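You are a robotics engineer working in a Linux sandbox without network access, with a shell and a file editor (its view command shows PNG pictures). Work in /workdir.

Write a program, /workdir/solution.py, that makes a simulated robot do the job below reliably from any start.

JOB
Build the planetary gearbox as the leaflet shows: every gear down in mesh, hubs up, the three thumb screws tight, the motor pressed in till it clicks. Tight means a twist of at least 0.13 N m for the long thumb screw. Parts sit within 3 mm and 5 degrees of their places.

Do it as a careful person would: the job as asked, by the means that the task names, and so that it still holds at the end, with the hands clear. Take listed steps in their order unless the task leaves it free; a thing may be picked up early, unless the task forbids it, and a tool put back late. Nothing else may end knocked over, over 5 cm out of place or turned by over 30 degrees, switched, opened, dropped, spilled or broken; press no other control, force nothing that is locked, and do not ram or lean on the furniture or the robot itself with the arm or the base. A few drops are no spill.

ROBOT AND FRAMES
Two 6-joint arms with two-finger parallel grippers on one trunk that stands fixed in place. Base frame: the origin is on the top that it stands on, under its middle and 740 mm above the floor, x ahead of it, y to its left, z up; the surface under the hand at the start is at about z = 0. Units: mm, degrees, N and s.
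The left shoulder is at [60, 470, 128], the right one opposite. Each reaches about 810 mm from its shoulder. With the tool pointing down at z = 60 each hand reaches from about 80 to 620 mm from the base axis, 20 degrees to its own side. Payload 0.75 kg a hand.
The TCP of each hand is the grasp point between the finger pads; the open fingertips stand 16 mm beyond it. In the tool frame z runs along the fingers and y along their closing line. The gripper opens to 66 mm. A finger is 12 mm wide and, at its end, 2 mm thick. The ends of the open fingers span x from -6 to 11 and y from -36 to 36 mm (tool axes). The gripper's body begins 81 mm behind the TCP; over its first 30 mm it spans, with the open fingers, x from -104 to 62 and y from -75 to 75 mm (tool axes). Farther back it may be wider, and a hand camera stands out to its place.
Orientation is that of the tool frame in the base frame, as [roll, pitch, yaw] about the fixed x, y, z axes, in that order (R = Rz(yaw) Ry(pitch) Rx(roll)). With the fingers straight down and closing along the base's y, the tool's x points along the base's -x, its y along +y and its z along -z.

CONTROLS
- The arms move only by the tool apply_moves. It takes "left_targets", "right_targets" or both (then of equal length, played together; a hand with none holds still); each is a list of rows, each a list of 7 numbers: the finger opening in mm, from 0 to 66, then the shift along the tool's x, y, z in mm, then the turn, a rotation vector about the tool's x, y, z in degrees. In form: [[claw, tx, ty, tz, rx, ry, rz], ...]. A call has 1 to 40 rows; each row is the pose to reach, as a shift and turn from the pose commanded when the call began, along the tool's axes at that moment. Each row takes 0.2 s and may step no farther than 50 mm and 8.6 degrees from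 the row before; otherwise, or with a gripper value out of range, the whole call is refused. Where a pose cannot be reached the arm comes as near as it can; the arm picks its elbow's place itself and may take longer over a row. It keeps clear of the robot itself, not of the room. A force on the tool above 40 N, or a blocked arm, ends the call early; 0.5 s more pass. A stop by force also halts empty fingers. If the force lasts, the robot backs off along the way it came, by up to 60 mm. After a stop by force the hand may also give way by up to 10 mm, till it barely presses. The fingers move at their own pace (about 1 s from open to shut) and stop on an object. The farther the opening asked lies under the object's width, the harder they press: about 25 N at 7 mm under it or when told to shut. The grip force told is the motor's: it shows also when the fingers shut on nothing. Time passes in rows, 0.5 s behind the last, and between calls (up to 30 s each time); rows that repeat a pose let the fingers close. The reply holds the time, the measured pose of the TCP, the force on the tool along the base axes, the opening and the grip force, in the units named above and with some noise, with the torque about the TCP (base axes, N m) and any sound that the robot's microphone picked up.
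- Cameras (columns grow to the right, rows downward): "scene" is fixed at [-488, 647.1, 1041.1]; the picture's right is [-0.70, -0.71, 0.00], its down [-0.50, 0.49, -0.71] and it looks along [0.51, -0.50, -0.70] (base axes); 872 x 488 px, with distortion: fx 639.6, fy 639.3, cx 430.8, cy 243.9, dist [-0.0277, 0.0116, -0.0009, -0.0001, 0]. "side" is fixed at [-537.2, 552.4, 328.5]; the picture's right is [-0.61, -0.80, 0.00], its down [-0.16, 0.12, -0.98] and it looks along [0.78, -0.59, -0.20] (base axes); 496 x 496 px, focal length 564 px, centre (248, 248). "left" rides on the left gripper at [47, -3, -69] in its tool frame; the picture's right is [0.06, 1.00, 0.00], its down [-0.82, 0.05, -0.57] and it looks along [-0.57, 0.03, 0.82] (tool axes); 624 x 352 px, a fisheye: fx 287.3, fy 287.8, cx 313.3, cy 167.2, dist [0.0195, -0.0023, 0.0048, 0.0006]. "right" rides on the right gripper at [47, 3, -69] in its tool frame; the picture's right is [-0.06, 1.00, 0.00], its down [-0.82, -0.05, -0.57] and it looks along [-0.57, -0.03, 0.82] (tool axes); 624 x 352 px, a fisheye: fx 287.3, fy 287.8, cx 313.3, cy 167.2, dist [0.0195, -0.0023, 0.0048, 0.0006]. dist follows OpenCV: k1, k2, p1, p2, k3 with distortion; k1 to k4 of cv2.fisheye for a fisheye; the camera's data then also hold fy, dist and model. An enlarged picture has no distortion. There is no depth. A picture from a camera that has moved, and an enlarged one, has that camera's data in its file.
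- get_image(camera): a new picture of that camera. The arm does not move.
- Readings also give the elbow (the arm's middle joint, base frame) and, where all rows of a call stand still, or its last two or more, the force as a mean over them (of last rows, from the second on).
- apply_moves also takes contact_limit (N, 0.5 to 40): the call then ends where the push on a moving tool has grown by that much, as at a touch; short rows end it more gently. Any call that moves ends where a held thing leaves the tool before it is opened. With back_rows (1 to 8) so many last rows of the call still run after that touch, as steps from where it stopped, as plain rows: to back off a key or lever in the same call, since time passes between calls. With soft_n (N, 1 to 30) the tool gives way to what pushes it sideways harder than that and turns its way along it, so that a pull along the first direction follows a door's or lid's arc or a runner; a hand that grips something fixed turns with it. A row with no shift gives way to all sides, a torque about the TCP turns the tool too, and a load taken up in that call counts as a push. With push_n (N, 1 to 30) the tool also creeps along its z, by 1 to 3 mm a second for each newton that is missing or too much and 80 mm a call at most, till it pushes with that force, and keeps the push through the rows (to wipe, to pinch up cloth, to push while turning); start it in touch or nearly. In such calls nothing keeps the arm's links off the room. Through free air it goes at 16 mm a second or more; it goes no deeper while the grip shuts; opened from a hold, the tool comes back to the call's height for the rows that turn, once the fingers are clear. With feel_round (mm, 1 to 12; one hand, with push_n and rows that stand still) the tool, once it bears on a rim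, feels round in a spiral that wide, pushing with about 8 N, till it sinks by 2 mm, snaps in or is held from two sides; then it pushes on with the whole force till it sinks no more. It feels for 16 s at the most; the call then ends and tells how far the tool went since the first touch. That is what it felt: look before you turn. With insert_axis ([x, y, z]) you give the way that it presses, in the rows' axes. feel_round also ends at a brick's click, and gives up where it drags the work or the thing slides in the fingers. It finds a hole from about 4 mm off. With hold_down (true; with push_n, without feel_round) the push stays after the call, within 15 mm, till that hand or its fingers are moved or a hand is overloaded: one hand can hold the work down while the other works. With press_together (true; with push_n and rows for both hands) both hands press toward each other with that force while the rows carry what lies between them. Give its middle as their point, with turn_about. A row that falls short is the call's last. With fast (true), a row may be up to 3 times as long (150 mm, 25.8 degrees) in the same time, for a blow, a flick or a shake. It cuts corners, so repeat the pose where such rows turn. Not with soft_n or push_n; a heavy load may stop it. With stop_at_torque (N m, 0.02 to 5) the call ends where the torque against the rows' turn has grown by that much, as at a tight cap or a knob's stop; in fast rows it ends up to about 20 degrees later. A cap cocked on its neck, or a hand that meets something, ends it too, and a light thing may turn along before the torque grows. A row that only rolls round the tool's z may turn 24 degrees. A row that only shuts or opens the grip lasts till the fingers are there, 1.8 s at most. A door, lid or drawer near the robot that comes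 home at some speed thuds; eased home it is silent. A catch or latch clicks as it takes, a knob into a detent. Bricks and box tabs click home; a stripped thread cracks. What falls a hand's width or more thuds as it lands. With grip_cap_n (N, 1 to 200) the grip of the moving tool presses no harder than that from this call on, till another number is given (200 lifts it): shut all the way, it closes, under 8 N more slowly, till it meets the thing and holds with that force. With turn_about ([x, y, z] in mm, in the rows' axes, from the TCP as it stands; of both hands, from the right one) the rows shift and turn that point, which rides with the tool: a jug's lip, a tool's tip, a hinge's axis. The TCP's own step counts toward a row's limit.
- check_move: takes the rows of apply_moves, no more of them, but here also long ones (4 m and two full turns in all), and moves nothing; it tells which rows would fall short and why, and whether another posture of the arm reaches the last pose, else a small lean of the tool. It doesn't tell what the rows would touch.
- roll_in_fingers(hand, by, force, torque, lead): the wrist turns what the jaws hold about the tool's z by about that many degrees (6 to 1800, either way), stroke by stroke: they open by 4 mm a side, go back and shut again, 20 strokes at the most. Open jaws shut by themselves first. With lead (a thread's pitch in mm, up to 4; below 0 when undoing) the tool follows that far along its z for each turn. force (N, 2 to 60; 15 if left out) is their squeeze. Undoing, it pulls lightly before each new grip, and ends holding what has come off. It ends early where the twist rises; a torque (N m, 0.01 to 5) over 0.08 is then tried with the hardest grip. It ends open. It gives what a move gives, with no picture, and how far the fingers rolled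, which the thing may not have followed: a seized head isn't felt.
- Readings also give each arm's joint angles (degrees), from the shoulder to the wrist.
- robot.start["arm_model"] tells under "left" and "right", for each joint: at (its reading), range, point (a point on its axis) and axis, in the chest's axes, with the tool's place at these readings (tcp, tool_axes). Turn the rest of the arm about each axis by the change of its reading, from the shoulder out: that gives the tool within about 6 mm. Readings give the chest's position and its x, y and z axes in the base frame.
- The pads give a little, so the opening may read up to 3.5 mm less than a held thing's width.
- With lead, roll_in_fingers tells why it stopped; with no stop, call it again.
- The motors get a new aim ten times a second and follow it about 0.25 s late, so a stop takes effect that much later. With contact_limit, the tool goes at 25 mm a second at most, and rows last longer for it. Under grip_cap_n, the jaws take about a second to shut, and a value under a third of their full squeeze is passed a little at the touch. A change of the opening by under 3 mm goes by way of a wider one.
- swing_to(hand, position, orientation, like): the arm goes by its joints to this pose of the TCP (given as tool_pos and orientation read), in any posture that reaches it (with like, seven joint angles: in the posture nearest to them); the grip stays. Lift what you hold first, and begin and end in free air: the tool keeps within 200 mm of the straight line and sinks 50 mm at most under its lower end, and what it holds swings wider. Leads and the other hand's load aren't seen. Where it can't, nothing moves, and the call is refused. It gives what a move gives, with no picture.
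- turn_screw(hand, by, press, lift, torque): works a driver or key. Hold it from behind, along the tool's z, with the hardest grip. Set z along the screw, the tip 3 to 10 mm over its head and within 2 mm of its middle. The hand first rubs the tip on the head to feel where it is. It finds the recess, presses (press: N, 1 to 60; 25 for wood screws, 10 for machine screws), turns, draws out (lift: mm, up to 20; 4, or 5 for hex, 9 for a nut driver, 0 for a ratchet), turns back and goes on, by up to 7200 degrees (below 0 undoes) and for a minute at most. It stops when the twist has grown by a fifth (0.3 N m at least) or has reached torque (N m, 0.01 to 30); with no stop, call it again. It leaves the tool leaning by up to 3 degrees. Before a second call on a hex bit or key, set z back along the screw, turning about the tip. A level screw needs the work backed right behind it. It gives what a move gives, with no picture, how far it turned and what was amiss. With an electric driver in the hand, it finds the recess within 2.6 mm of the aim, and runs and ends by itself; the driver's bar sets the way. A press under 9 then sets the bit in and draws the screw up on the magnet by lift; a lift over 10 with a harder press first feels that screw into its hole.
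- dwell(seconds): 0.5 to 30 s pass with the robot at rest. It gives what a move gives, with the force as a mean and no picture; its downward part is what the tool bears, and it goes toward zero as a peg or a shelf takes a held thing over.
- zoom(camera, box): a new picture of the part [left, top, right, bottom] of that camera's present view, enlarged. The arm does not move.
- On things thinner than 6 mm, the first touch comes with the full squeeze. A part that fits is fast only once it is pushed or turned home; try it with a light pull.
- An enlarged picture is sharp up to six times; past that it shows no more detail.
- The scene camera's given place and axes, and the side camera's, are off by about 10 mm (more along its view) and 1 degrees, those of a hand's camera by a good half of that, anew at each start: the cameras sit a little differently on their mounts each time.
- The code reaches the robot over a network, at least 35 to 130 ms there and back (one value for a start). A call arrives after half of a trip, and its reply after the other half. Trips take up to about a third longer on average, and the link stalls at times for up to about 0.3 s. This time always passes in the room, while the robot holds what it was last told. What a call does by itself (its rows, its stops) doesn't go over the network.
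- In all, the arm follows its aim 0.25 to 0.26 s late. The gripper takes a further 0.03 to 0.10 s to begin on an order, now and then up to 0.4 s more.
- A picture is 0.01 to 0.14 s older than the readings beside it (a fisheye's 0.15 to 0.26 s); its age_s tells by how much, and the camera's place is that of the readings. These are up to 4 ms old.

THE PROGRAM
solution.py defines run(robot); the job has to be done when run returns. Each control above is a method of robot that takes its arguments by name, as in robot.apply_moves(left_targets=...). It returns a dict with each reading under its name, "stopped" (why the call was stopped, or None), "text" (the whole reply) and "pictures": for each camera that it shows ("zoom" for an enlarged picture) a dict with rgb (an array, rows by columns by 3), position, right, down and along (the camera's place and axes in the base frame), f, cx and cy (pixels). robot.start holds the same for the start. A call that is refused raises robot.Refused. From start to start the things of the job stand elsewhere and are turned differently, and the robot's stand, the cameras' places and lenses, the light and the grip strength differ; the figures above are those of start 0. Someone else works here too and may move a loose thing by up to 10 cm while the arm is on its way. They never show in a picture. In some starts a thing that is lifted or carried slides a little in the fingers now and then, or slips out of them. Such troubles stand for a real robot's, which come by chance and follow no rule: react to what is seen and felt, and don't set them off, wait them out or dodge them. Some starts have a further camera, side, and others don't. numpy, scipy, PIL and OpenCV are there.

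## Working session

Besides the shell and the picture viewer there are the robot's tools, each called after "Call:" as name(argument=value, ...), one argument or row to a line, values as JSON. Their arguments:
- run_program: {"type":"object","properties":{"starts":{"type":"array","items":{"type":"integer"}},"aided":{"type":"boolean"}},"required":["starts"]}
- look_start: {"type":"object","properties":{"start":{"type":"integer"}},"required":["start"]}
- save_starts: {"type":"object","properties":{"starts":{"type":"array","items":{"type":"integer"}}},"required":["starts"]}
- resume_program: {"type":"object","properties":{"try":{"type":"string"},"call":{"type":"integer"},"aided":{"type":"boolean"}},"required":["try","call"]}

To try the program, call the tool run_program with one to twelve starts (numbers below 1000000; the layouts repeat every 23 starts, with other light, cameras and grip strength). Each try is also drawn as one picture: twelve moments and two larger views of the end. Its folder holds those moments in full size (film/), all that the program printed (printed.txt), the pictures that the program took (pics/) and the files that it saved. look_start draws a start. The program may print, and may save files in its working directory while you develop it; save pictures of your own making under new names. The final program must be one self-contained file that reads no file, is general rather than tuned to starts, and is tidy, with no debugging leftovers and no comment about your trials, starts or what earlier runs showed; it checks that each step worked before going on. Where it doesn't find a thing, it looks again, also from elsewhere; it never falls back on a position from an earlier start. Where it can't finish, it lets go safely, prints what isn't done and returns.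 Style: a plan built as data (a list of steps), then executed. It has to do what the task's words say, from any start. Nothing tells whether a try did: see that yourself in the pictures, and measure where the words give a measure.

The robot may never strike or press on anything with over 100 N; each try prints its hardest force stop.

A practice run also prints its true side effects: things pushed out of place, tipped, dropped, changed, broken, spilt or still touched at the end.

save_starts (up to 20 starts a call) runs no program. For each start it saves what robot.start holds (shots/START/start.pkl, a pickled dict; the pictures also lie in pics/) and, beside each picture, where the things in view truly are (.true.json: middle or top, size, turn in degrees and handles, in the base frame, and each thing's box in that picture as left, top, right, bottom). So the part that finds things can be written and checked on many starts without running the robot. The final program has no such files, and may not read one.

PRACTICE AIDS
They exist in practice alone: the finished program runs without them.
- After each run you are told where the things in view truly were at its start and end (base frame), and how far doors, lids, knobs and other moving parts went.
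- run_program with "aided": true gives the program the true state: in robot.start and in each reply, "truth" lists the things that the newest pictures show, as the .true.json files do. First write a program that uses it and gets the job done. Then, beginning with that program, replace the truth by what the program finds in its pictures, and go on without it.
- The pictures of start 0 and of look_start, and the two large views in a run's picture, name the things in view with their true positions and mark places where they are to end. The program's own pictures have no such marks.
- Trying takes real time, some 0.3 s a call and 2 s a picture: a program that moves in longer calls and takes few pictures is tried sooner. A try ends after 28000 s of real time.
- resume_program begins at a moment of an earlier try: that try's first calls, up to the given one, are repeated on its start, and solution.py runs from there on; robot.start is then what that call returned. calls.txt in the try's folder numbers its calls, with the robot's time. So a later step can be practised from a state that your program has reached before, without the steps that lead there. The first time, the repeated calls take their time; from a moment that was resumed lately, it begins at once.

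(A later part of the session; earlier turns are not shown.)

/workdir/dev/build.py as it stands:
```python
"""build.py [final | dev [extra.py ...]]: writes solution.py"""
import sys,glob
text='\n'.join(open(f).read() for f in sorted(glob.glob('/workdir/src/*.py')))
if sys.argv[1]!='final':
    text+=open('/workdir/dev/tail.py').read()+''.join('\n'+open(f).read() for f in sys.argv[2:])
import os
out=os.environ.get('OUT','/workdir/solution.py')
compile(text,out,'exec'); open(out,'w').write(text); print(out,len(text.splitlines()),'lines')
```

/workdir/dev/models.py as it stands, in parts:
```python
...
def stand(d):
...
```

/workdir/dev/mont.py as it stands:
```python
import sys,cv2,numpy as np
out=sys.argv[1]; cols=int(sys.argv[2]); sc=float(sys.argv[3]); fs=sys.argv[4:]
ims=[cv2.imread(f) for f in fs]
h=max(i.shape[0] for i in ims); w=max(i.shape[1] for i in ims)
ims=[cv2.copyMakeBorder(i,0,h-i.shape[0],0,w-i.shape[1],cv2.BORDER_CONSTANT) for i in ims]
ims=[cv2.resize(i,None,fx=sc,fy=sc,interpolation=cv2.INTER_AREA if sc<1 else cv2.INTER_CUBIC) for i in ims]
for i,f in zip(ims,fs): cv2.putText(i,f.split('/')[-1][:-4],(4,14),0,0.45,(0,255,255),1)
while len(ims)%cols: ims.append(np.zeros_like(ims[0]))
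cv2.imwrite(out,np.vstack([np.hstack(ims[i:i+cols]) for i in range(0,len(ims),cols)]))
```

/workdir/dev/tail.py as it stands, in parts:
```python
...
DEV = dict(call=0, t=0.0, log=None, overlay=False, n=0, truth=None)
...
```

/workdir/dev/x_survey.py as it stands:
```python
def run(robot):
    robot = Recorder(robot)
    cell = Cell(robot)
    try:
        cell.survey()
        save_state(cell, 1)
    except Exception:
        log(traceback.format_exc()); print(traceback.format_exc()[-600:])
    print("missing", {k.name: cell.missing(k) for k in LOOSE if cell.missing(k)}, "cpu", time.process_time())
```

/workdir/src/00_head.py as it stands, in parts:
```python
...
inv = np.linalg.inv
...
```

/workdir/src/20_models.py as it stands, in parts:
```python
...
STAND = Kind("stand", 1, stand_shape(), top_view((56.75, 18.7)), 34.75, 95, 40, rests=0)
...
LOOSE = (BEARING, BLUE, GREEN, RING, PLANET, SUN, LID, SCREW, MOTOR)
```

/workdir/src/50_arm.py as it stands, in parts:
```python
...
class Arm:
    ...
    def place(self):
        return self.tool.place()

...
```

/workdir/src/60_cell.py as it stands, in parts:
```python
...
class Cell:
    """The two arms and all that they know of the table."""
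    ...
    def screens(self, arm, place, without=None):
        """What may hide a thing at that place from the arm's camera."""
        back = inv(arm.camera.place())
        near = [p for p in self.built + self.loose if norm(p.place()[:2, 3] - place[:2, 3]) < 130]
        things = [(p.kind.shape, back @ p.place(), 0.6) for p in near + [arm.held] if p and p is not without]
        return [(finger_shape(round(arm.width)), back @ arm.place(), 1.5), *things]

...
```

```bash
cd /workdir; grep -v "spot .*: $" runs/011_start4/log.txt | cut -c1-210 | head -150
```

```text
[2 3s]   grip (36,) width 36.1 force 0.0 tips [200.4 320.1 205.2] F [ 2.49 -2.11  2.6 ]
[3 3s]       fit fingers: 0.86 n149 paint 1.0 d [ 1.75 -0.32  6.92] [ 0.09 -0.62  0.76] chi 2.2 f657 0.1s
[4 5s]   grip (56,) width 55.9 force 0.1 tips [200.3 320.2 205.1] F [ 1.21 -0.69  0.32]
[5 5s]       fit fingers: 0.84 n145 paint 1.0 d [ 0.21 -0.   -0.53] [-0.04 -0.05  0.01] chi 1.8 f535 0.0s
[5 5s]   gauge_camera [-0.49  6.26 -4.28  0.59  0.48 -0.52]
[7 9s]   grip (36,) width 36.1 force 0.0 tips [ 200.14 -319.83  205.51] F [2.16 2.55 2.17]
[8 9s]       fit fingers: 0.89 n137 paint 1.0 d [ 1.83 -2.5  -1.77] [-0.62 -0.33 -0.06] chi 1.4 f664 0.1s
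[9 10s]   grip (56,) width 55.9 force 0.0 tips [ 199.84 -319.8   205.81] F [2.1  2.44 2.08]
[10 10s]       fit fingers: 0.88 n143 paint 1.0 d [ 0.24  0.02 -0.53] [-0.04 -0.01  0.05] chi 1.8 f499 0.0s
[10 10s]   gauge_camera [ 3.36  0.67  2.75  0.27 -0.51 -0.34]
[11 16s]   travel left to [150.  40. 195.] yaw 0 miss [ 0.4   2.6  -0.29]
[12 16s]       fit stand: 0.59 n781 paint 1.0 d [ 2.02 -2.83 -1.29] [-2.44 -3.5  -3.56] chi 1.6 f503 0.6s
[12 16s]       fit stand: 0.59 n781 paint 1.0 d [-0.01  0.01 -1.29] [-2.28 -3.54  0.  ] chi 2.0 f503 0.3s
[13 20s]   travel left to [149.29   5.27 134.  ] yaw 0 miss [-1.58 -0.67  0.3 ]
[14 20s]       fit stand: 0.63 n826 paint 1.0 d [ 1.41 -0.1   1.24] [1.03 0.45 0.38] chi 3.7 f561 0.1s
[15 25s]   travel left to [149.29  35.27 114.  ] yaw -70 miss [-0.12  0.09  1.13]
[16 25s]       fit stand: 0.63 n770 paint 1.0 d [ 0.2  -0.66 -0.07] [ 0.09  0.08 -0.04] chi 1.6 f628 0.0s
[17 31s]   travel left to [159.29 -34.73 104.  ] yaw 35 miss [ 0.27  1.   -0.95]
[18 31s]       fit stand: 0.63 n757 paint 1.0 d [-1.04 -0.07  0.32] [ 0.04  0.31 -0.  ] chi 1.9 f573 0.0s
[19 36s]   travel left to [149.29 115.27 154.  ] yaw -50 miss [-1.36  1.97  0.85]
[20 36s]       fit stand: 0.68 n518 paint 1.0 d [ 0.04  0.52 -0.8 ] [ 0.12 -0.08 -0.02] chi 1.1 f842 0.1s
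[20 36s]   gauge_arm [-0.06  0.07  0.18  2.48  1.75  1.56  0.14 -0.07] cam [-0.38  6.2  -4.38  0.55  0.4  -0.57] stand [149.36  -2.83  -0.04] yaw -2.8 tilt [-0.01  0.01]
[21 40s]   travel left to [170. 150. 195.] yaw 0 miss [ 0.17  0.58 -0.76]
[22 40s]       fit bearing: 0.16 n414 paint 1.0 d [ 0.   -0.24 -9.94] [-0.12  0.33  0.  ] chi 2.0 f503 0.1s
[22 40s]       fit bearing: 0.14 n414 paint 1.0 d [ 2.9   2.62 -3.88] [-0.04 -0.11  0.  ] chi 2.1 f503 0.1s
[22 40s]       fit bearing: 0.17 n428 paint 1.0 d [-1.26 -0.44  2.37] [ 0.11  0.08 -0.  ] chi 0.5 f503 0.0s
[22 40s]       fit bearing: 0.22 n430 paint 1.0 d [ 9.65 -4.47 -9.28] [ 0.18  0.4  -0.  ] chi 2.0 f503 0.0s
[22 40s]       fit green carrier: 0.46 n375 paint 1.0 d [-2.14 -0.46  2.22] [ 0.47  0.18 -0.77] chi 1.5 f503 0.3s
[23 40s]       fit green carrier: 0.63 n515 paint 1.0 d [ 0.4  -0.56  1.84] [-0.29 -0.08 -0.26] chi 0.7 f1287 0.2s
[23 40s]   spot green carrier: [ 86.81 229.08   8.86] yaw -1.1 tilt [0.21 0.11]
[23 40s]       fit ring gear: 0.62 n600 paint 1.0 d [-0.76 -0.46  3.87] [ 0.14 -0.21 -1.04] chi 0.8 f503 0.3s
[24 40s]       fit ring gear: 0.66 n599 paint 1.0 d [0.01 0.22 0.1 ] [0.26 0.16 0.01] chi 0.4 f982 0.2s
[24 40s]   spot ring gear: [213.91 168.46   8.96] yaw -1.1 tilt [ 0.39 -0.06]
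[24 40s]       fit sun gear: 0.42 n396 paint 1.0 d [0.02 0.21 1.16] [ 0.01 -0.45 29.  ] chi 0.7 f503 0.2s
[25 40s]       fit sun gear: 0.55 n398 paint 1.0 d [0.34 0.3  1.93] [ 0.16  0.14 -0.09] chi 0.7 f1624 0.2s
[25 40s]   spot sun gear: [127.26 138.06   7.88] yaw 28.9 tilt [ 0.03 -0.32]
[25 40s]       fit lid: 0.18 n721 paint 1.0 d [  0.1  -40.27 -30.45] [   1.08   -2.39 -170.75] chi 9.4 f503 1.2s
[25 40s]       fit lid: 0.18 n671 paint 1.0 d [-0.18 -0.21 -6.52] [  0.78   1.31 -89.73] chi 3.3 f503 1.2s
[25 40s]       fit lid: 0.19 n978 paint 1.0 d [ 13.95   2.43 -10.77] [-0.94 -0.66 87.73] chi 4.5 f503 1.4s
[25 40s]       fit lid: 0.13 n697 paint 1.0 d [ 2.63 -1.44  3.52] [-0.53  0.21 27.87] chi 2.3 f503 1.3s
[25 40s]       fit thumb screw: 0.10 n345 paint 1.0 d [-2.71 10.12  9.47] [ -0.39  -0.25 -13.12] chi 4.3 f503 0.2s
[25 40s]       fit thumb screw: 0.09 n383 paint 1.0 d [-4.69  1.94  3.6 ] [ -0.26  -0.29 -27.12] chi 1.2 f503 0.2s
[25 40s]       fit thumb screw: 0.06 n319 paint 1.0 d [ 4.61 -7.75 -9.92] [  0.45  -0.58 -15.81] chi 2.9 f503 0.1s
[25 40s]       fit thumb screw: 0.13 n177 paint 1.0 d [  1.99   4.33 -12.23] [  0.66   0.12 -44.2 ] chi 2.7 f503 0.1s
[25 40s]       fit thumb screw: 0.10 n381 paint 1.0 d [ 3.24 -1.22 -3.66] [ 0.03 -0.02 -7.1 ] chi 1.3 f503 0.2s
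[25 40s]       fit motor: 0.20 n359 paint 1.0 d [-1.11 -6.3   0.57] [-0.16 -0.06 10.28] chi 2.6 f503 0.3s
[25 40s]       fit motor: 0.21 n380 paint 1.0 d [ 0.59 -5.03 -0.75] [0.82 0.21 4.16] chi 2.1 f503 0.3s
[25 40s]       fit motor: 0.25 n465 paint 1.0 d [ 4.68 -0.07 -2.59] [0.22 0.68 4.1 ] chi 1.7 f503 0.3s
[25 40s]       fit motor: 0.10 n367 paint 1.0 d [ 1.8  -1.83 -0.51] [-0.13  0.31 -8.12] chi 1.2 f503 0.3s
[26 54s]   travel left to [170. 300. 195.] yaw 0 miss [-0.37  1.   -0.65]
[27 54s]       fit bearing: 0.19 n425 paint 1.0 d [-1.14 -0.75  3.75] [-0.04 -0.12  0.  ] chi 0.8 f503 0.1s
[27 54s]       fit bearing: 0.22 n239 paint 1.0 d [ 7.13  6.89 -9.33] [-0.14  0.45  0.  ] chi 2.1 f503 0.0s
[27 54s]       fit bearing: 0.19 n416 paint 1.0 d [-1.33  0.94  6.75] [ 0.    0.02 -0.  ] chi 1.3 f503 0.1s
[27 54s]       fit bearing: 0.16 n428 paint 1.0 d [ 1.49  0.13 -4.76] [-0.03  0.1   0.  ] chi 0.9 f503 0.0s
[27 54s]       fit blue carrier: 0.45 n375 paint 1.0 d [-6.91 -1.03  2.85] [ 0.16  0.3  -0.94] chi 3.8 f503 0.4s
[28 54s]       fit blue carrier: 0.65 n516 paint 1.0 d [ 0.21 -0.    0.88] [ 0.08 -0.16 -0.15] chi 0.4 f1214 0.2s
[28 54s]   spot blue carrier: [ 87.29 329.28   8.62] yaw -1.1 tilt [0.23 0.16]
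[28 54s]       fit ring gear: 0.61 n600 paint 1.0 d [-0.07  0.21  3.49] [ 0.05 -0.13 -1.14] chi 0.7 f503 0.3s
[29 54s]       fit ring gear: 0.67 n601 paint 1.0 d [ 0.09 -0.01  0.25] [0.28 0.08 0.03] chi 0.4 f982 0.2s
[29 54s]   spot ring gear: [215.03 304.73   8.72] yaw -1.1 tilt [ 0.31 -0.05]
[29 54s]       fit lid: 0.13 n659 paint 1.0 d [-16.92  -1.31   9.12] [ -0.37  -1.59 154.98] chi 4.3 f503 1.1s
[29 54s]       fit lid: 0.15 n834 paint 1.0 d [-2.72 -5.67 -9.46] [ 0.19  0.55 21.09] chi 2.1 f503 1.2s
[29 54s]       fit lid: 0.15 n1025 paint 1.0 d [ 19.42  -8.89 -22.82] [  0.05   0.05 -86.69] chi 5.1 f503 1.2s
[29 54s]       fit lid: 0.09 n772 paint 1.0 d [ 16.66   9.07 -28.15] [ -1.99   5.12 178.56] chi 10.5 f503 1.3s
[29 54s]       fit thumb screw: 0.06 n285 paint 1.0 d [ 5.26  9.11 -7.25] [-0.4  -0.04  3.74] chi 2.8 f503 0.1s
[29 54s]       fit thumb screw: 0.07 n336 paint 1.0 d [ 5.78  6.99 -7.18] [-0.04  0.03  7.52] chi 2.0 f503 0.1s
[29 54s]       fit thumb screw: 0.07 n327 paint 1.0 d [-3.19 -2.54  3.42] [-0.07 -0.01  3.12] chi 0.7 f503 0.1s
[29 54s]       fit thumb screw: 0.06 n263 paint 1.0 d [-0.66 -4.77  1.69] [ 0.84  0.13 -4.55] chi 2.8 f503 0.1s
[29 54s]       fit thumb screw: 0.07 n386 paint 1.0 d [-10.07  -4.63  11.32] [ 0.66  0.06 -6.77] chi 2.5 f503 0.1s
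[29 54s]       fit thumb screw: 0.11 n176 paint 1.0 d [-0.12  0.63  4.39] [ 0.25  0.3  29.93] chi 1.0 f503 0.1s
[29 54s]       fit motor: 0.16 n345 paint 1.0 d [ 0.44  3.34 -3.39] [ -0.27  -0.06 -25.63] chi 1.9 f503 0.2s
[29 54s]       fit motor: 0.18 n465 paint 1.0 d [ 0.94 -0.49  8.02] [ 0.42  0.45 -0.48] chi 2.9 f503 0.3s
[29 54s]       fit motor: 0.16 n465 paint 1.0 d [0.6  5.15 7.84] [ 0.09  0.47 10.05] chi 1.6 f503 0.2s
[29 54s]       fit motor: 0.12 n452 paint 1.0 d [-0.69  0.89  2.09] [-0.    0.01  4.9 ] chi 0.4 f503 0.3s
[30 66s]   travel left to [ 70. 300. 195.] yaw 0 miss [ 1.18  0.85 -0.74]
[31 66s]       fit bearing: 0.17 n113 paint 1.0 d [ 6.36  1.14 -0.35] [-0.28  0.22  0.  ] chi 2.9 f503 0.0s
[31 66s]       fit bearing: 0.17 n122 paint 1.0 d [0.32 0.73 1.85] [-0.03  0.11  0.  ] chi 0.8 f503 0.0s
[31 66s]       fit bearing: 0.15 n218 paint 1.0 d [ 3.87 -5.01 -6.45] [-0.34  0.3  -0.  ] chi 2.1 f503 0.0s
[31 66s]       fit bearing: 0.06 n61 paint 1.0 d [-6.75  3.12  0.41] [ 0.05 -0.1  -0.  ] chi 2.7 f503 0.0s
[31 66s]       fit lid: 0.10 n597 paint 1.0 d [-5.48 -1.23 -2.64] [ -0.68  -0.83 -95.39] chi 3.2 f503 1.9s
[31 66s]       fit lid: 0.07 n563 paint 1.0 d [-4.52 -0.58 -0.46] [ 0.06 -0.54  4.23] chi 2.3 f503 2.0s
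[31 66s]       fit lid: 0.14 n717 paint 1.0 d [ 28.83  -0.06 -18.39] [ -0.23   0.92 153.9 ] chi 6.2 f503 1.1s
[31 66s]       fit lid: 0.11 n759 paint 1.0 d [ 19.21  -0.22 -18.08] [  0.2    0.26 172.75] chi 4.3 f503 1.2s
[31 66s]       fit thumb screw: 0.11 n229 paint 1.0 d [ 4.88 -7.82 -9.17] [  0.21   0.46 -49.57] chi 2.7 f503 0.2s
[31 66s]       fit thumb screw: 0.06 n361 paint 1.0 d [ 3.17 -0.67 -0.87] [ 0.12  0.42 62.97] chi 1.6 f503 0.2s
[31 66s]       fit thumb screw: 0.06 n361 paint 1.0 d [ 1.93  1.3  -4.8 ] [ 0.01  0.13 -0.33] chi 1.0 f503 0.2s
[31 66s]       fit thumb screw: 0.13 n384 paint 1.0 d [  9.26   9.89 -11.23] [ 0.52 -0.11 27.71] chi 2.9 f503 0.2s
[31 66s]       fit thumb screw: 0.06 n256 paint 1.0 d [ 2.93 -3.34  0.98] [  0.65  -0.55 -15.89] chi 2.6 f503 0.1s
[31 66s]       fit thumb screw: 0.03 n312 paint 1.0 d [ 2.98  4.56 -5.97] [ 0.35 -0.31 44.  ] chi 1.6 f503 0.1s
[31 66s]       fit motor: 0.17 n320 paint 1.0 d [-8.94 -2.7  -4.56] [-0.93 -0.86 13.57] chi 4.7 f503 0.4s
[31 66s]       fit motor: 0.13 n315 paint 1.0 d [-5.07  3.56  9.13] [ -0.4    0.12 -19.17] chi 3.5 f503 0.2s
[31 66s]       fit motor: 0.11 n331 paint 1.0 d [ 3.03  2.7  -2.45] [ -0.16   0.24 -13.45] chi 2.4 f503 0.4s
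[31 66s]       fit motor: 0.13 n373 paint 1.0 d [ 10.8    0.85 -11.29] [  0.26   0.11 -31.56] chi 2.3 f503 0.2s
[32 79s]   travel left to [ 70. 170. 195.] yaw 0 miss [-1.07  0.85 -2.08]
[33 79s]       fit bearing: 0.49 n411 paint 1.0 d [-0.14 -0.23 -1.76] [-0.6  -0.14 -0.  ] chi 0.9 f503 0.1s
[34 79s]       fit bearing: 0.35 n411 paint 1.0 d [-0.14  1.    7.64] [-0.04  0.27 -0.03] chi 2.4 f1630 0.1s
[34 79s]       fit bearing: 0.12 n179 paint 1.0 d [-1.41 -1.22  3.87] [-0.2 -0.  -0. ] chi 0.9 f503 0.0s
[34 79s]       fit bearing: 0.26 n144 paint 1.0 d [-3.99  2.96 -0.84] [ 0.12  0.12 -0.  ] chi 2.5 f503 0.0s
[34 79s]       fit lid: 0.10 n757 paint 1.0 d [ 3.51 -5.6   0.52] [  0.35  -0.03 -11.34] chi 3.3 f503 1.5s
[34 79s]       fit lid: 0.12 n618 paint 1.0 d [-5.95  3.5   8.49] [ -0.04   0.4  -22.54] chi 3.0 f503 1.2s
[34 79s]       fit lid: 0.08 n716 paint 1.0 d [ 5.51 -3.45 -3.49] [  0.56   0.34 -86.02] chi 3.0 f503 2.1s
[34 79s]       fit thumb screw: 0.34 n163 paint 1.0 d [ 0.13 -1.67 -1.48] [-1.03 -0.15 -0.07] chi 1.7 f503 0.1s
[34 79s]       fit thumb screw: 0.14 n232 paint 1.0 d [  4.05  -1.61 -11.64] [0.15 0.15 2.74] chi 2.3 f503 0.1s
[34 79s]       fit thumb screw: 0.07 n364 paint 1.0 d [ 7.13 -1.79 -8.36] [-0.02  0.41 39.14] chi 2.4 f503 0.2s
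[34 79s]       fit thumb screw: 0.07 n361 paint 1.0 d [ 2.55  1.5  -6.61] [-0.12 -0.04  1.05] chi 1.3 f503 0.2s
[34 79s]       fit thumb screw: 0.06 n320 paint 1.0 d [ 3.07 -2.51 -4.56] [-0.59 -0.1  11.01] chi 1.4 f503 0.2s
[34 79s]       fit thumb screw: 0.09 n312 paint 1.0 d [-12.12 -12.46  15.24] [ 0.73 -0.43 17.69] chi 3.6 f503 0.2s
[34 79s]       fit motor: 0.16 n367 paint 1.0 d [-9.07  2.21  5.24] [-0.12 -0.87  7.1 ] chi 3.4 f503 0.3s
[34 79s]       fit motor: 0.19 n425 paint 1.0 d [-8.52 -7.93 14.36] [ 0.18 -0.31  4.78] chi 3.9 f503 0.3s
[34 79s]       fit motor: 0.16 n366 paint 1.0 d [-1.44  1.9  -7.94] [-0.36 -0.18  4.84] chi 1.8 f503 0.4s
[35 90s]   travel left to [200. 320. 205.] yaw 0 miss [-0.34  0.19 -2.17]
[36 96s]   travel right to [148.82  -2.85 134.  ] yaw 0 miss [-0.32 -0.01 -0.6 ]
[37 96s]       fit stand: 0.55 n804 paint 1.0 d [21.64  1.96 -1.49] [-0.92 -2.6   3.92] chi 3.5 f525 0.3s
[38 101s]   travel right to [148.82 -32.85 114.  ] yaw 70 miss [-0.67 -0.26 -0.12]
[39 101s]       fit stand: 0.56 n767 paint 1.0 d [-0.6  -0.65 -0.62] [-0.47  0.17  0.05] chi 2.2 f592 0.0s
[40 107s]   travel right to [158.82  37.15 104.  ] yaw -35 miss [ 0.62 -0.43 -0.53]
[41 107s]       fit stand: 0.57 n693 paint 1.0 d [-1.3   0.75  1.42] [-0.24  0.35  0.11] chi 2.9 f564 0.0s
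[42 112s]   travel right to [ 148.82 -112.85  154.  ] yaw 50 miss [ 0.26 -0.87 -0.41]
[43 112s]       fit stand: 0.63 n494 paint 1.0 d [ 1.49 -1.48 -1.83] [-0.15 -0.29  0.14] chi 4.2 f822 0.0s
[43 112s]   gauge_arm [-0.33 -0.66  0.23  2.76 -0.34  2.24  0.34 -0.18] cam [ 3.24  0.53  2.78  0.17 -0.46 -0.31] stand [157.06   0.99  -0.08] yaw -1.7 tilt [-0.02  0.01]
[44 116s]   travel right to [ 170. -150.  195.] yaw 0 miss [ 0.11 -1.55 -1.44]
[45 116s]       fit bearing: 0.28 n427 paint 1.0 d [  5.96  -3.41 -18.38] [ 0.2  -0.07 -0.  ] chi 3.5 f503 0.1s
[45 116s]       fit bearing: 0.18 n413 paint 1.0 d [-0.34  0.47 -3.46] [-0.03  0.29 -0.  ] chi 0.8 f503 0.1s
[45 116s]       fit bearing: 0.19 n427 paint 1.0 d [-0.24 -0.1  -6.14] [-0.09  0.03  0.  ] chi 1.3 f503 0.1s
[45 116s]       fit bearing: 0.17 n428 paint 1.0 d [ 1.6   4.86 -1.72] [-0.43  0.06  0.  ] chi 2.7 f503 0.1s
[45 116s]       fit planet gear: 0.40 n447 paint 1.0 d [0.7  1.31 4.67] [ 0.01 -0.29 23.26] chi 1.0 f503 0.2s
[46 116s]       fit planet gear: 0.47 n450 paint 1.0 d [0.13 0.05 1.31] [-0.64  0.76  0.39] chi 1.3 f1620 0.2s
[46 116s]       fit planet gear: 0.42 n424 paint 1.0 d [0.46 1.97 4.68] [ 0.07 -0.25 -0.01] chi 0.9 f503 0.2s
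[47 116s]       fit planet gear: 0.49 n425 paint 1.0 d [0.17 0.44 0.97] [-1.    0.17  0.14] chi 1.3 f1596 0.2s
[47 116s]       fit planet gear: 0.39 n381 paint 1.0 d [-0.08  0.04 -0.97] [ 0.07  0.46 12.73] chi 0.7 f503 0.2s
[47 116s]       fit planet gear: 0.08 n360 paint 0.6 d [3.52 2.88 8.63] [0.01 0.23 4.76] chi 1.8 f503 0.2s
[47 116s]   spot planet gear: [ 127.07 -209.27   10.77] yaw 23.7 tilt [-0.48  0.27]; [ 129.88 -267.36   10.48] yaw 0.2 tilt [-0.66 -0.12]
[47 116s]       fit lid: 0.50 n919 paint 1.0 d [ 0.76 -0.91  4.8 ] [-0.05 -0.32 -4.7 ] chi 1.6 f503 1.2s
[48 116s]       fit lid: 0.57 n920 paint 1.0 d [-0.22 -0.11  0.2 ] [ 0.01  0.22 -0.06] chi 0.3 f916 0.3s
[48 116s]   spot lid: [ 231.63 -182.04    9.99] yaw 1.2 tilt [-0.03 -0.11]
[48 116s]       fit thumb screw: 0.19 n208 paint 1.0 d [  5.06  -2.12 -14.29] [ 0.12 -0.11  6.55] chi 2.7 f503 0.2s
[48 116s]       fit thumb screw: 0.13 n174 paint 1.0 d [-2.95  1.2  -8.74] [ 0.67  0.76 -7.78] chi 2.5 f503 0.2s
[48 116s]       fit thumb screw: 0.10 n196 paint 1.0 d [-1.28 -1.61 -5.32] [  0.16   0.39 -10.36] chi 1.2 f503 0.1s
[48 116s]       fit thumb screw: 0.10 n383 paint 1.0 d [-9.32 -1.37  8.31] [ 0.07 -0.33 10.47] chi 1.9 f503 0.2s
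[48 116s]       fit thumb screw: 0.05 n331 paint 1.0 d [-4.65  1.71 -6.21] [ -1.06   0.26 -11.01] chi 3.4 f503 0.2s
[48 116s]       fit thumb screw: 0.07 n382 paint 1.0 d [ 2.97  1.25 -4.75] [-0.   -0.14  5.2 ] chi 0.9 f503 0.2s
[48 116s]       fit motor: 0.19 n387 paint 1.0 d [4.66 0.59 1.62] [-0.34  0.57 -1.22] chi 2.5 f503 0.2s
[48 116s]       fit motor: 0.25 n465 paint 1.0 d [1.31 0.65 3.34] [0.18 0.45 4.9 ] chi 1.8 f503 0.2s
[48 116s]       fit motor: 0.15 n385 paint 1.0 d [ 1.12 -0.38  4.4 ] [ 1.21  0.4  -1.98] chi 2.7 f503 0.2s
[49 126s]   travel right to [ 170. -300.  195.] yaw 0 miss [-0.75  0.24 -0.52]
[50 126s]       fit bearing: 0.24 n389 paint 1.0 d [-1.33  2.45  5.6 ] [0.27 0.08 0.  ] chi 1.1 f503 0.1s
[50 126s]       fit bearing: 0.27 n109 paint 1.0 d [ 4.05  4.4  -8.27] [ 0.72  0.12 -0.  ] chi 2.5 f503 0.0s
[50 126s]       fit planet gear: 0.10 n401 paint 0.7 d [ 4.36  4.77 -3.34] [ -0.11   0.32 -15.98] chi 2.9 f503 0.2s
[50 126s]       fit thumb screw: 0.28 n339 paint 1.0 d [1.63 1.56 0.74] [ 0.47 -0.98  1.21] chi 1.9 f503 0.2s
[50 126s]       fit thumb screw: 0.08 n344 paint 1.0 d [-3.95  5.04 -4.28] [-0.66 -0.73 29.46] chi 3.0 f503 0.2s
```

```bash
cd /workdir; time python3 dev/replay.py runs/011_start4 20 60; grep -n "fit" /tmp/rp/log.txt | awk '{for(i=1;i<=NF;i++) if($i ~ /^0\.[3-9][0-9]$/ && $(i+1) ~ /^n/) print $1,$4,$i,$(i+1)}' | tail -32 | tr '\n' ';'; ls /tmp/rp/ov | wc -l; ls /tmp/rp/ov | grep -E "^00(34|4[6-9]|5)" | tr '\n' ' '
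```

```text
missing {'bearing': 1, 'planet gear': 1, 'thumb screw': 3} cpu 62.52524731
33:[23 ring 0.62 n600;34:[24 ring 0.66 n599;37:[24 sun 0.42 n396;38:[25 sun 0.55 n398;62:[27 blue 0.45 n375;63:[28 blue 0.65 n516;65:[28 ring 0.61 n600;66:[29 ring 0.67 n601;111:[33 bearing: 0.49 n411;112:[34 bearing: 0.35 n411;121:[34 thumb 0.34 n163;134:[37 stand: 0.55 n804;136:[39 stand: 0.56 n767;138:[41 stand: 0.57 n693;140:[43 stand: 0.63 n494;148:[45 planet 0.40 n447;149:[46 planet 0.47 n450;150:[46 planet 0.42 n424;151:[47 planet 0.49 n425;152:[47 planet 0.39 n381;155:[47 lid: 0.50 n919;156:[48 lid: 0.57 n920;182:[50 motor: 0.64 n381;183:[51 motor: 0.58 n381;191:[53 planet 0.42 n343;192:[54 planet 0.46 n344;193:[54 planet 0.40 n375;194:[54 planet 0.45 n364;195:[55 planet 0.47 n426;207:[57 planet 0.35 n452;208:[57 planet 0.41 n382;209:[58 planet 0.42 n381;140
0034_066_bearing.jpg 0034_067_bearing.jpg 0034_068_bearing.jpg 0034_069_lid.jpg 0034_070_lid.jpg 0034_071_lid.jpg 0034_072_thumb.jpg 0034_073_thumb.jpg 0034_074_thumb.jpg 0034_075_thumb.jpg 0034_076_thumb.jpg 0034_077_thumb.jpg 0034_078_motor.jpg 0034_079_motor.jpg 0034_080_motor.jpg 0046_090_planet.jpg 0046_091_planet.jpg 0047_092_planet.jpg 0047_093_planet.jpg 0047_094_planet.jpg 0047_095_lid.jpg 0048_096_lid.jpg 0048_097_thumb.jpg 0048_098_thumb.jpg 0048_099_thumb.jpg 0048_100_thumb.jpg 0048_101_thumb.jpg 0048_102_thumb.jpg 0048_103_motor.jpg 0048_104_motor.jpg 0048_105_motor.jpg 0050_106_bearing.jpg 0050_107_bearing.jpg 0050_108_planet.jpg 0050_109_thumb.jpg 0050_110_thumb.jpg 0050_111_thumb.jpg 0050_112_thumb.jpg 0050_113_thumb.jpg 0050_114_thumb.jpg 0050_115_motor.jpg 0051_116_motor.jpg 0053_117_bearing.jpg 0053_118_bearing.jpg 0053_119_bearing.jpg 0053_120_bearing.jpg 0053_121_planet.jpg 0054_122_planet.jpg 0054_123_planet.jpg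 0054_124_planet.jpg 0055_125_planet.jpg 0055_126_thumb.jpg 0055_127_thumb.jpg 0055_128_thumb.jpg 0055_129_thumb.jpg 0055_130_thumb.jpg 0057_131_bearing.jpg 0057_132_bearing.jpg 0057_133_planet.jpg 0057_134_planet.jpg 0058_135_planet.jpg 0058_136_thumb.jpg 0058_137_thumb.jpg 0058_138_thumb.jpg 0058_139_thumb.jpg 0058_140_thumb.jpg 
real	0m56.015s
user	1m2.121s
sys	0m0.446s
```

```bash
cd /tmp/rp/ov; python3 /workdir/dev/mont.py /workdir/view/m1.png 3 1 0034_066* 0046_090* 0050_109* 0051_116* 0025_*sun* 0048_096*
```

```text
(no output)
```

View /workdir/view/m1.png

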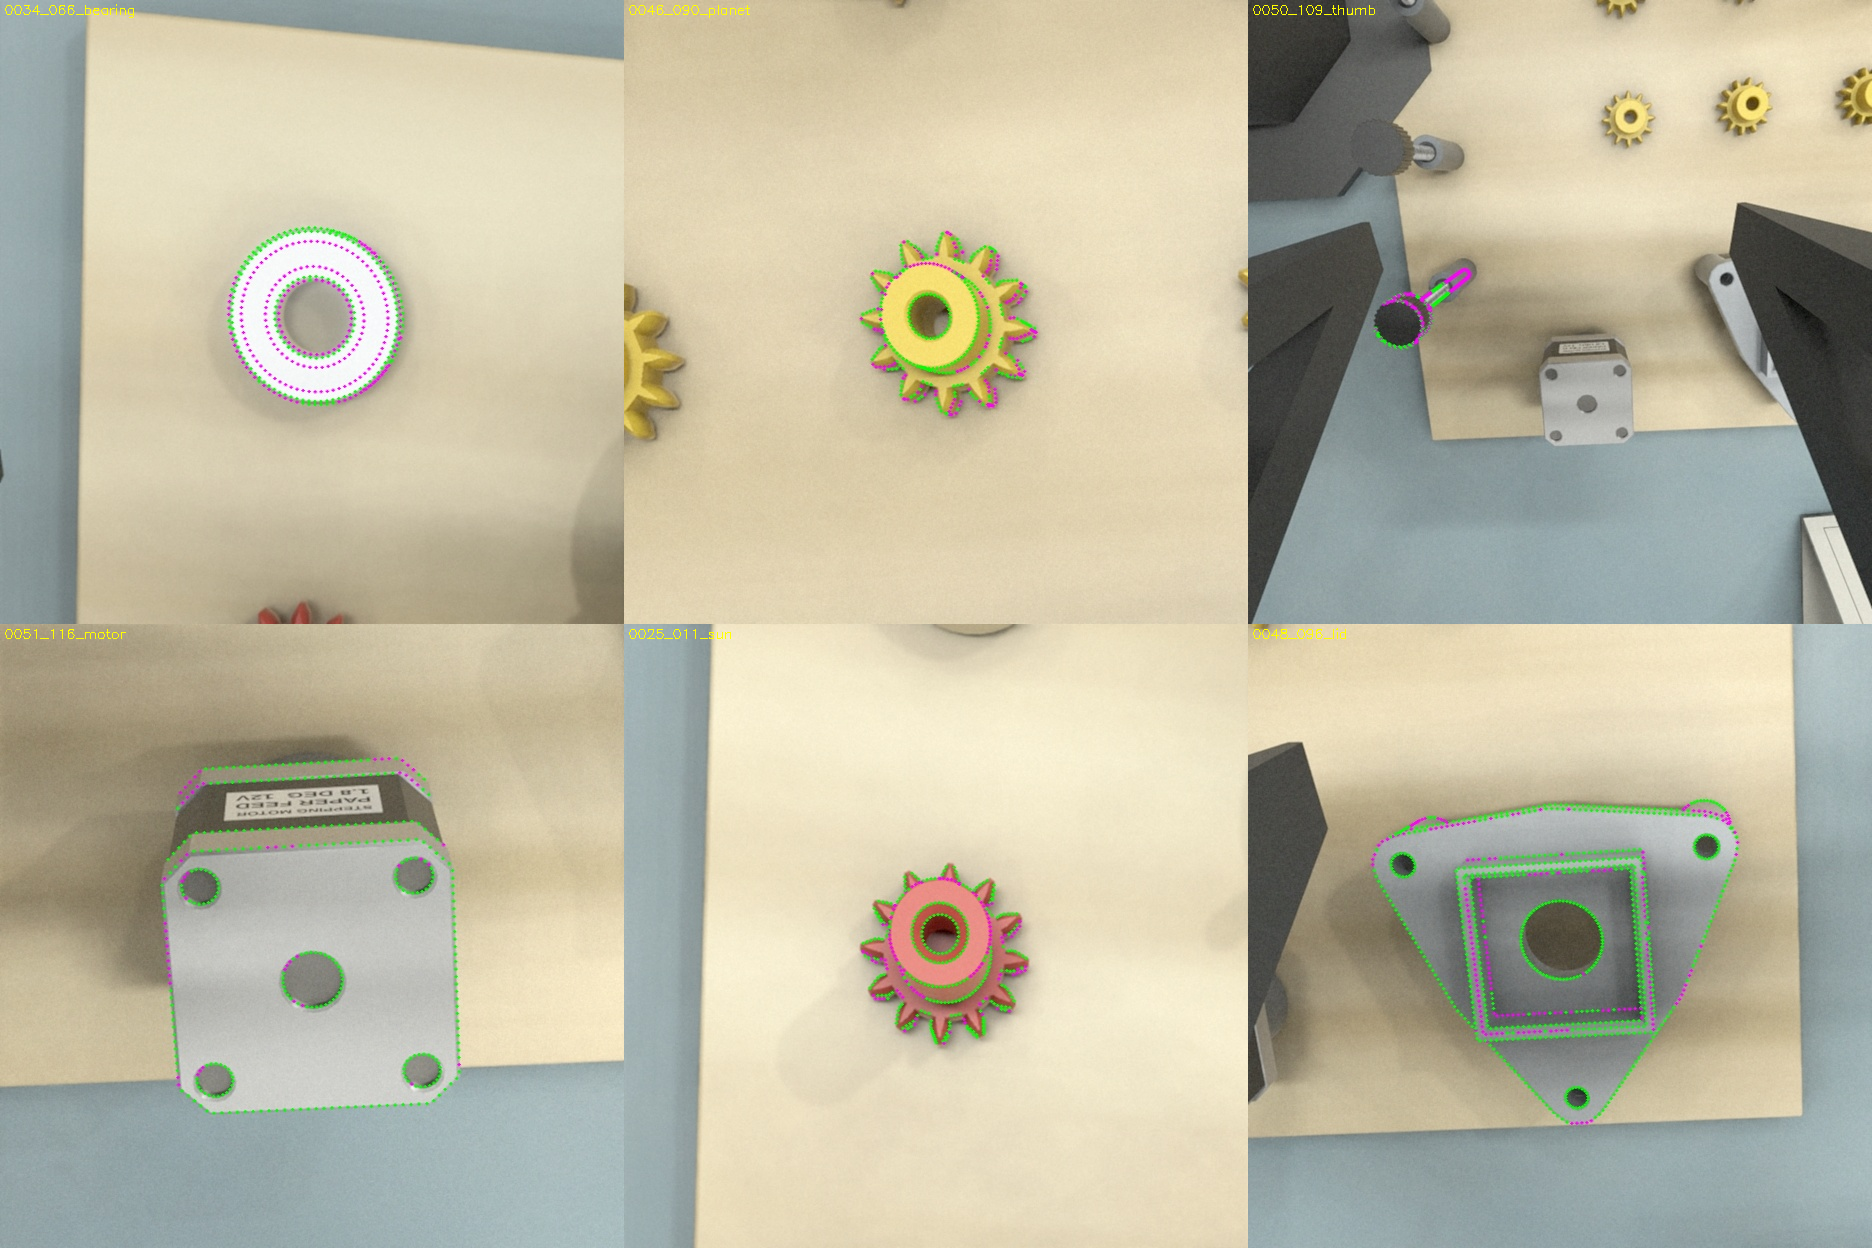

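```bash
cd /workdir; cat >> dev/tail.py <<'E'


VIEWS = []
_picture = Arm.picture
def picture(self, *a, **k):
    view = _picture(self, *a, **k)
    view.record = dict(call=DEV["call"], side=self.side, camera=self.camera.place(), tool=self.place(), width=self.width, fits=[],
                       held=self.held.kind.name if self.held else None)
    VIEWS.append(view.record)
    return view
Arm.picture = picture

_observe = Cell.observe
def observe(self, arm, view, part, *a, **k):
    seen = _observe(self, arm, view, part, *a, **k)
    names = {id(kind.shape): kind.name for kind in (STAND, *LOOSE)}
    view.record["fits"].append(dict(kind=part.kind.name, slot=part.slots.start, seen=seen, held=part is arm.held, built=part in self.built,
                                    T=inv(arm.camera.place()) @ part.place(), camera=arm.camera.place(), stand=self.stand.place() if self.stand else None,
                                    others=[(names.get(id(o[0]), "other"), *o[1:]) for o in self.screens(arm, part.place(), part)]))
    return seen
Cell.observe = observe


def finish():
    pickle.dump(VIEWS, open("views.pkl", "wb"))
E
sed -i 's/^    print("missing"/    finish(); print("missing"/' dev/x_survey.py
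python3 dev/build.py dev dev/x_survey.py
for s in 0 1; do (DIR=/tmp/rp$s python3 dev/replay.py runs/011_start$s; cp /tmp/rp$s/views.pkl runs/011_start$s/) & done; wait; for s in 4 7; do (DIR=/tmp/rp$s python3 dev/replay.py runs/011_start$s; cp /tmp/rp$s/views.pkl runs/011_start$s/) & done; wait
grep -h "stand:\|gauge_arm" runs/011_start{0,1,7}/log.txt | cut -c1-190
```

```text
/workdir/solution.py 1288 lines
missing {'thumb screw': 3} cpu 71.301536761
missing {'thumb screw': 3} cpu 76.771681868
missing {'planet gear': 4, 'thumb screw': 3} cpu 71.982316301
missing {'bearing': 1, 'planet gear': 1, 'thumb screw': 3} cpu 79.914151745
[12 17s]       fit stand: 0.54 n704 paint 1.0 d [ 2.87 -0.43 -3.48] [ -0.11  -2.24 -12.13] chi 1.0 f503 0.6s
[12 17s]       fit stand: 0.54 n705 paint 1.0 d [-0.01  0.01 -3.48] [ 0.16 -2.19  0.01] chi 1.1 f503 0.3s
[14 21s]       fit stand: 0.61 n826 paint 1.0 d [ 4.99 10.75  1.42] [2.79 1.07 1.09] chi 5.2 f578 0.1s
[16 26s]       fit stand: 0.57 n735 paint 1.0 d [ 0.22 -0.05  0.17] [0.2  0.31 0.19] chi 2.0 f649 0.0s
[18 32s]       fit stand: 0.60 n758 paint 1.0 d [-0.21 -0.81  0.26] [-0.06  0.3  -0.01] chi 2.3 f578 0.0s
[20 38s]       fit stand: 0.65 n447 paint 1.0 d [-0.09  0.16  0.44] [ 0.12 -0.09  0.12] chi 1.1 f850 0.1s
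[20 38s]   gauge_arm [ 0.82 -0.08 -0.12  2.03 -2.03  6.11  0.02 -0.03] cam [-6.18 -1.06 -6.44 -0.33  0.42 -0.17] stand [189.41  -8.51  -0.05] yaw -6.3 tilt [-0.   -0.01]
[37 97s]       fit stand: 0.68 n820 paint 1.0 d [-3.48 10.16  2.01] [1.64 2.04 1.71] chi 1.7 f549 0.3s
[39 102s]       fit stand: 0.65 n778 paint 1.0 d [1.43 0.95 0.12] [-0.42 -0.11  0.02] chi 4.1 f602 0.0s
[41 109s]       fit stand: 0.66 n715 paint 1.0 d [-2.94 -0.95 -0.53] [-0.82  0.2   0.18] chi 4.4 f582 0.0s
[43 114s]       fit stand: 0.73 n584 paint 1.0 d [ 0.38 -0.82 -0.52] [-0.11 -0.04  0.03] chi 1.5 f843 0.0s
[43 114s]   gauge_arm [-0.23  0.24  0.49 -1.87  0.4   0.12 -0.22 -0.04] cam [-4.3  -4.12 -1.87 -0.12  0.07 -0.03] stand [196.63  -6.68  -0.24] yaw -5.0 tilt [-0.02  0.01]
[12 17s]       fit stand: 0.65 n791 paint 1.0 d [ 0.25 -2.31  0.29] [-2.99 -0.69 -8.38] chi 1.1 f503 0.6s
[12 17s]       fit stand: 0.65 n791 paint 1.0 d [0.   0.02 0.3 ] [-2.88 -0.89  0.02] chi 1.5 f503 0.3s
[14 21s]       fit stand: 0.69 n826 paint 1.0 d [ 0.42 -0.31 -0.41] [0.52 0.61 0.45] chi 3.1 f540 0.1s
[16 26s]       fit stand: 0.71 n767 paint 1.0 d [ 0.88 -0.2   0.03] [0.15 0.1  0.09] chi 2.3 f596 0.0s
[18 32s]       fit stand: 0.68 n750 paint 1.0 d [-1.04 -0.29  0.87] [0.06 0.34 0.  ] chi 2.1 f558 0.0s
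[20 38s]       fit stand: 0.75 n524 paint 1.0 d [ 0.64  0.41 -0.22] [ 0.07 -0.02  0.04] chi 1.3 f800 0.1s
[20 38s]   gauge_arm [ 0.32 -0.06  0.04 -0.84  2.    0.57 -0.03 -0.17] cam [-5.93 -0.9   3.52  0.57  0.35 -0.67] stand [156.95   4.19  -0.05] yaw -8.7 tilt [-0.01 -0.01]
[37 98s]       fit stand: 0.67 n805 paint 1.0 d [13.69 -0.33 -3.81] [-0.47 -1.93 -1.6 ] chi 1.2 f572 0.3s
[39 103s]       fit stand: 0.64 n778 paint 1.0 d [ 1.18 -0.33 -0.21] [-0.16 -0.22 -0.09] chi 1.9 f614 0.0s
[41 110s]       fit stand: 0.66 n698 paint 1.0 d [-0.39  1.2   0.72] [0.02 0.23 0.03] chi 2.8 f598 0.0s
[43 115s]       fit stand: 0.74 n511 paint 1.0 d [ 0.52 -0.06 -0.04] [ 0.   -0.21 -0.04] chi 1.3 f833 0.0s
[43 115s]   gauge_arm [-0.06 -0.3  -0.3   2.01  0.39 -2.21 -0.04  0.02] cam [-0.04 -1.   -5.79  0.48 -0.25  0.09] stand [159.04   5.16  -0.13] yaw -8.4 tilt [-0.01 -0.02]
[12 16s]       fit stand: 0.68 n804 paint 1.0 d [-0.52  0.32  4.4 ] [-1.34  1.16  7.56] chi 0.8 f503 0.6s
[12 16s]       fit stand: 0.68 n804 paint 1.0 d [-0.01 -0.01  4.39] [-1.27  1.27 -0.02] chi 0.8 f503 0.3s
[14 21s]       fit stand: 0.68 n827 paint 1.0 d [-6.03 -2.13 -0.03] [-0.92  0.84  0.1 ] chi 3.6 f576 0.1s
[16 26s]       fit stand: 0.67 n780 paint 1.0 d [0.88 0.94 0.28] [0.51 0.23 0.05] chi 3.5 f619 0.0s
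[18 32s]       fit stand: 0.63 n728 paint 1.0 d [-1.18  0.34 -0.08] [ 0.58  0.14 -0.12] chi 3.2 f619 0.0s
[20 37s]       fit stand: 0.75 n557 paint 1.0 d [ 0.63  0.47 -0.53] [0.08 0.1  0.04] chi 1.5 f872 0.1s
[20 37s]   gauge_arm [-1.08  0.41  0.08 -2.42  1.2  -4.99 -0.2  -0.4 ] cam [-5.86  0.6  -8.71  0.13  0.22 -0.23] stand [144.8   -1.98  -0.01] yaw 3.5 tilt [-0.01 -0.  ]
[37 93s]       fit stand: 0.62 n837 paint 1.0 d [-23.49   5.1    0.95] [ 1.75  2.18 -2.69] chi 3.4 f551 0.3s
[39 98s]       fit stand: 0.57 n753 paint 1.0 d [1.12 1.16 0.79] [ 0.34 -0.47 -0.  ] chi 3.1 f598 0.0s
[41 105s]       fit stand: 0.61 n668 paint 1.0 d [ 2.32  1.8  -1.42] [ 0.82 -0.21 -0.09] chi 4.4 f573 0.0s
[43 110s]       fit stand: 0.67 n515 paint 1.0 d [0.13 0.32 2.13] [-0.03 -0.28 -0.08] chi 2.8 f801 0.0s
[43 110s]   gauge_arm [ 0.32  0.47 -0.48 -2.5   1.38 -0.56 -0.28  0.29] cam [-2.64  1.5  -3.6  -0.4   0.43 -0.19] stand [132.7   -6.05  -0.18] yaw 1.8 tilt [-0.02 -0.04]
```

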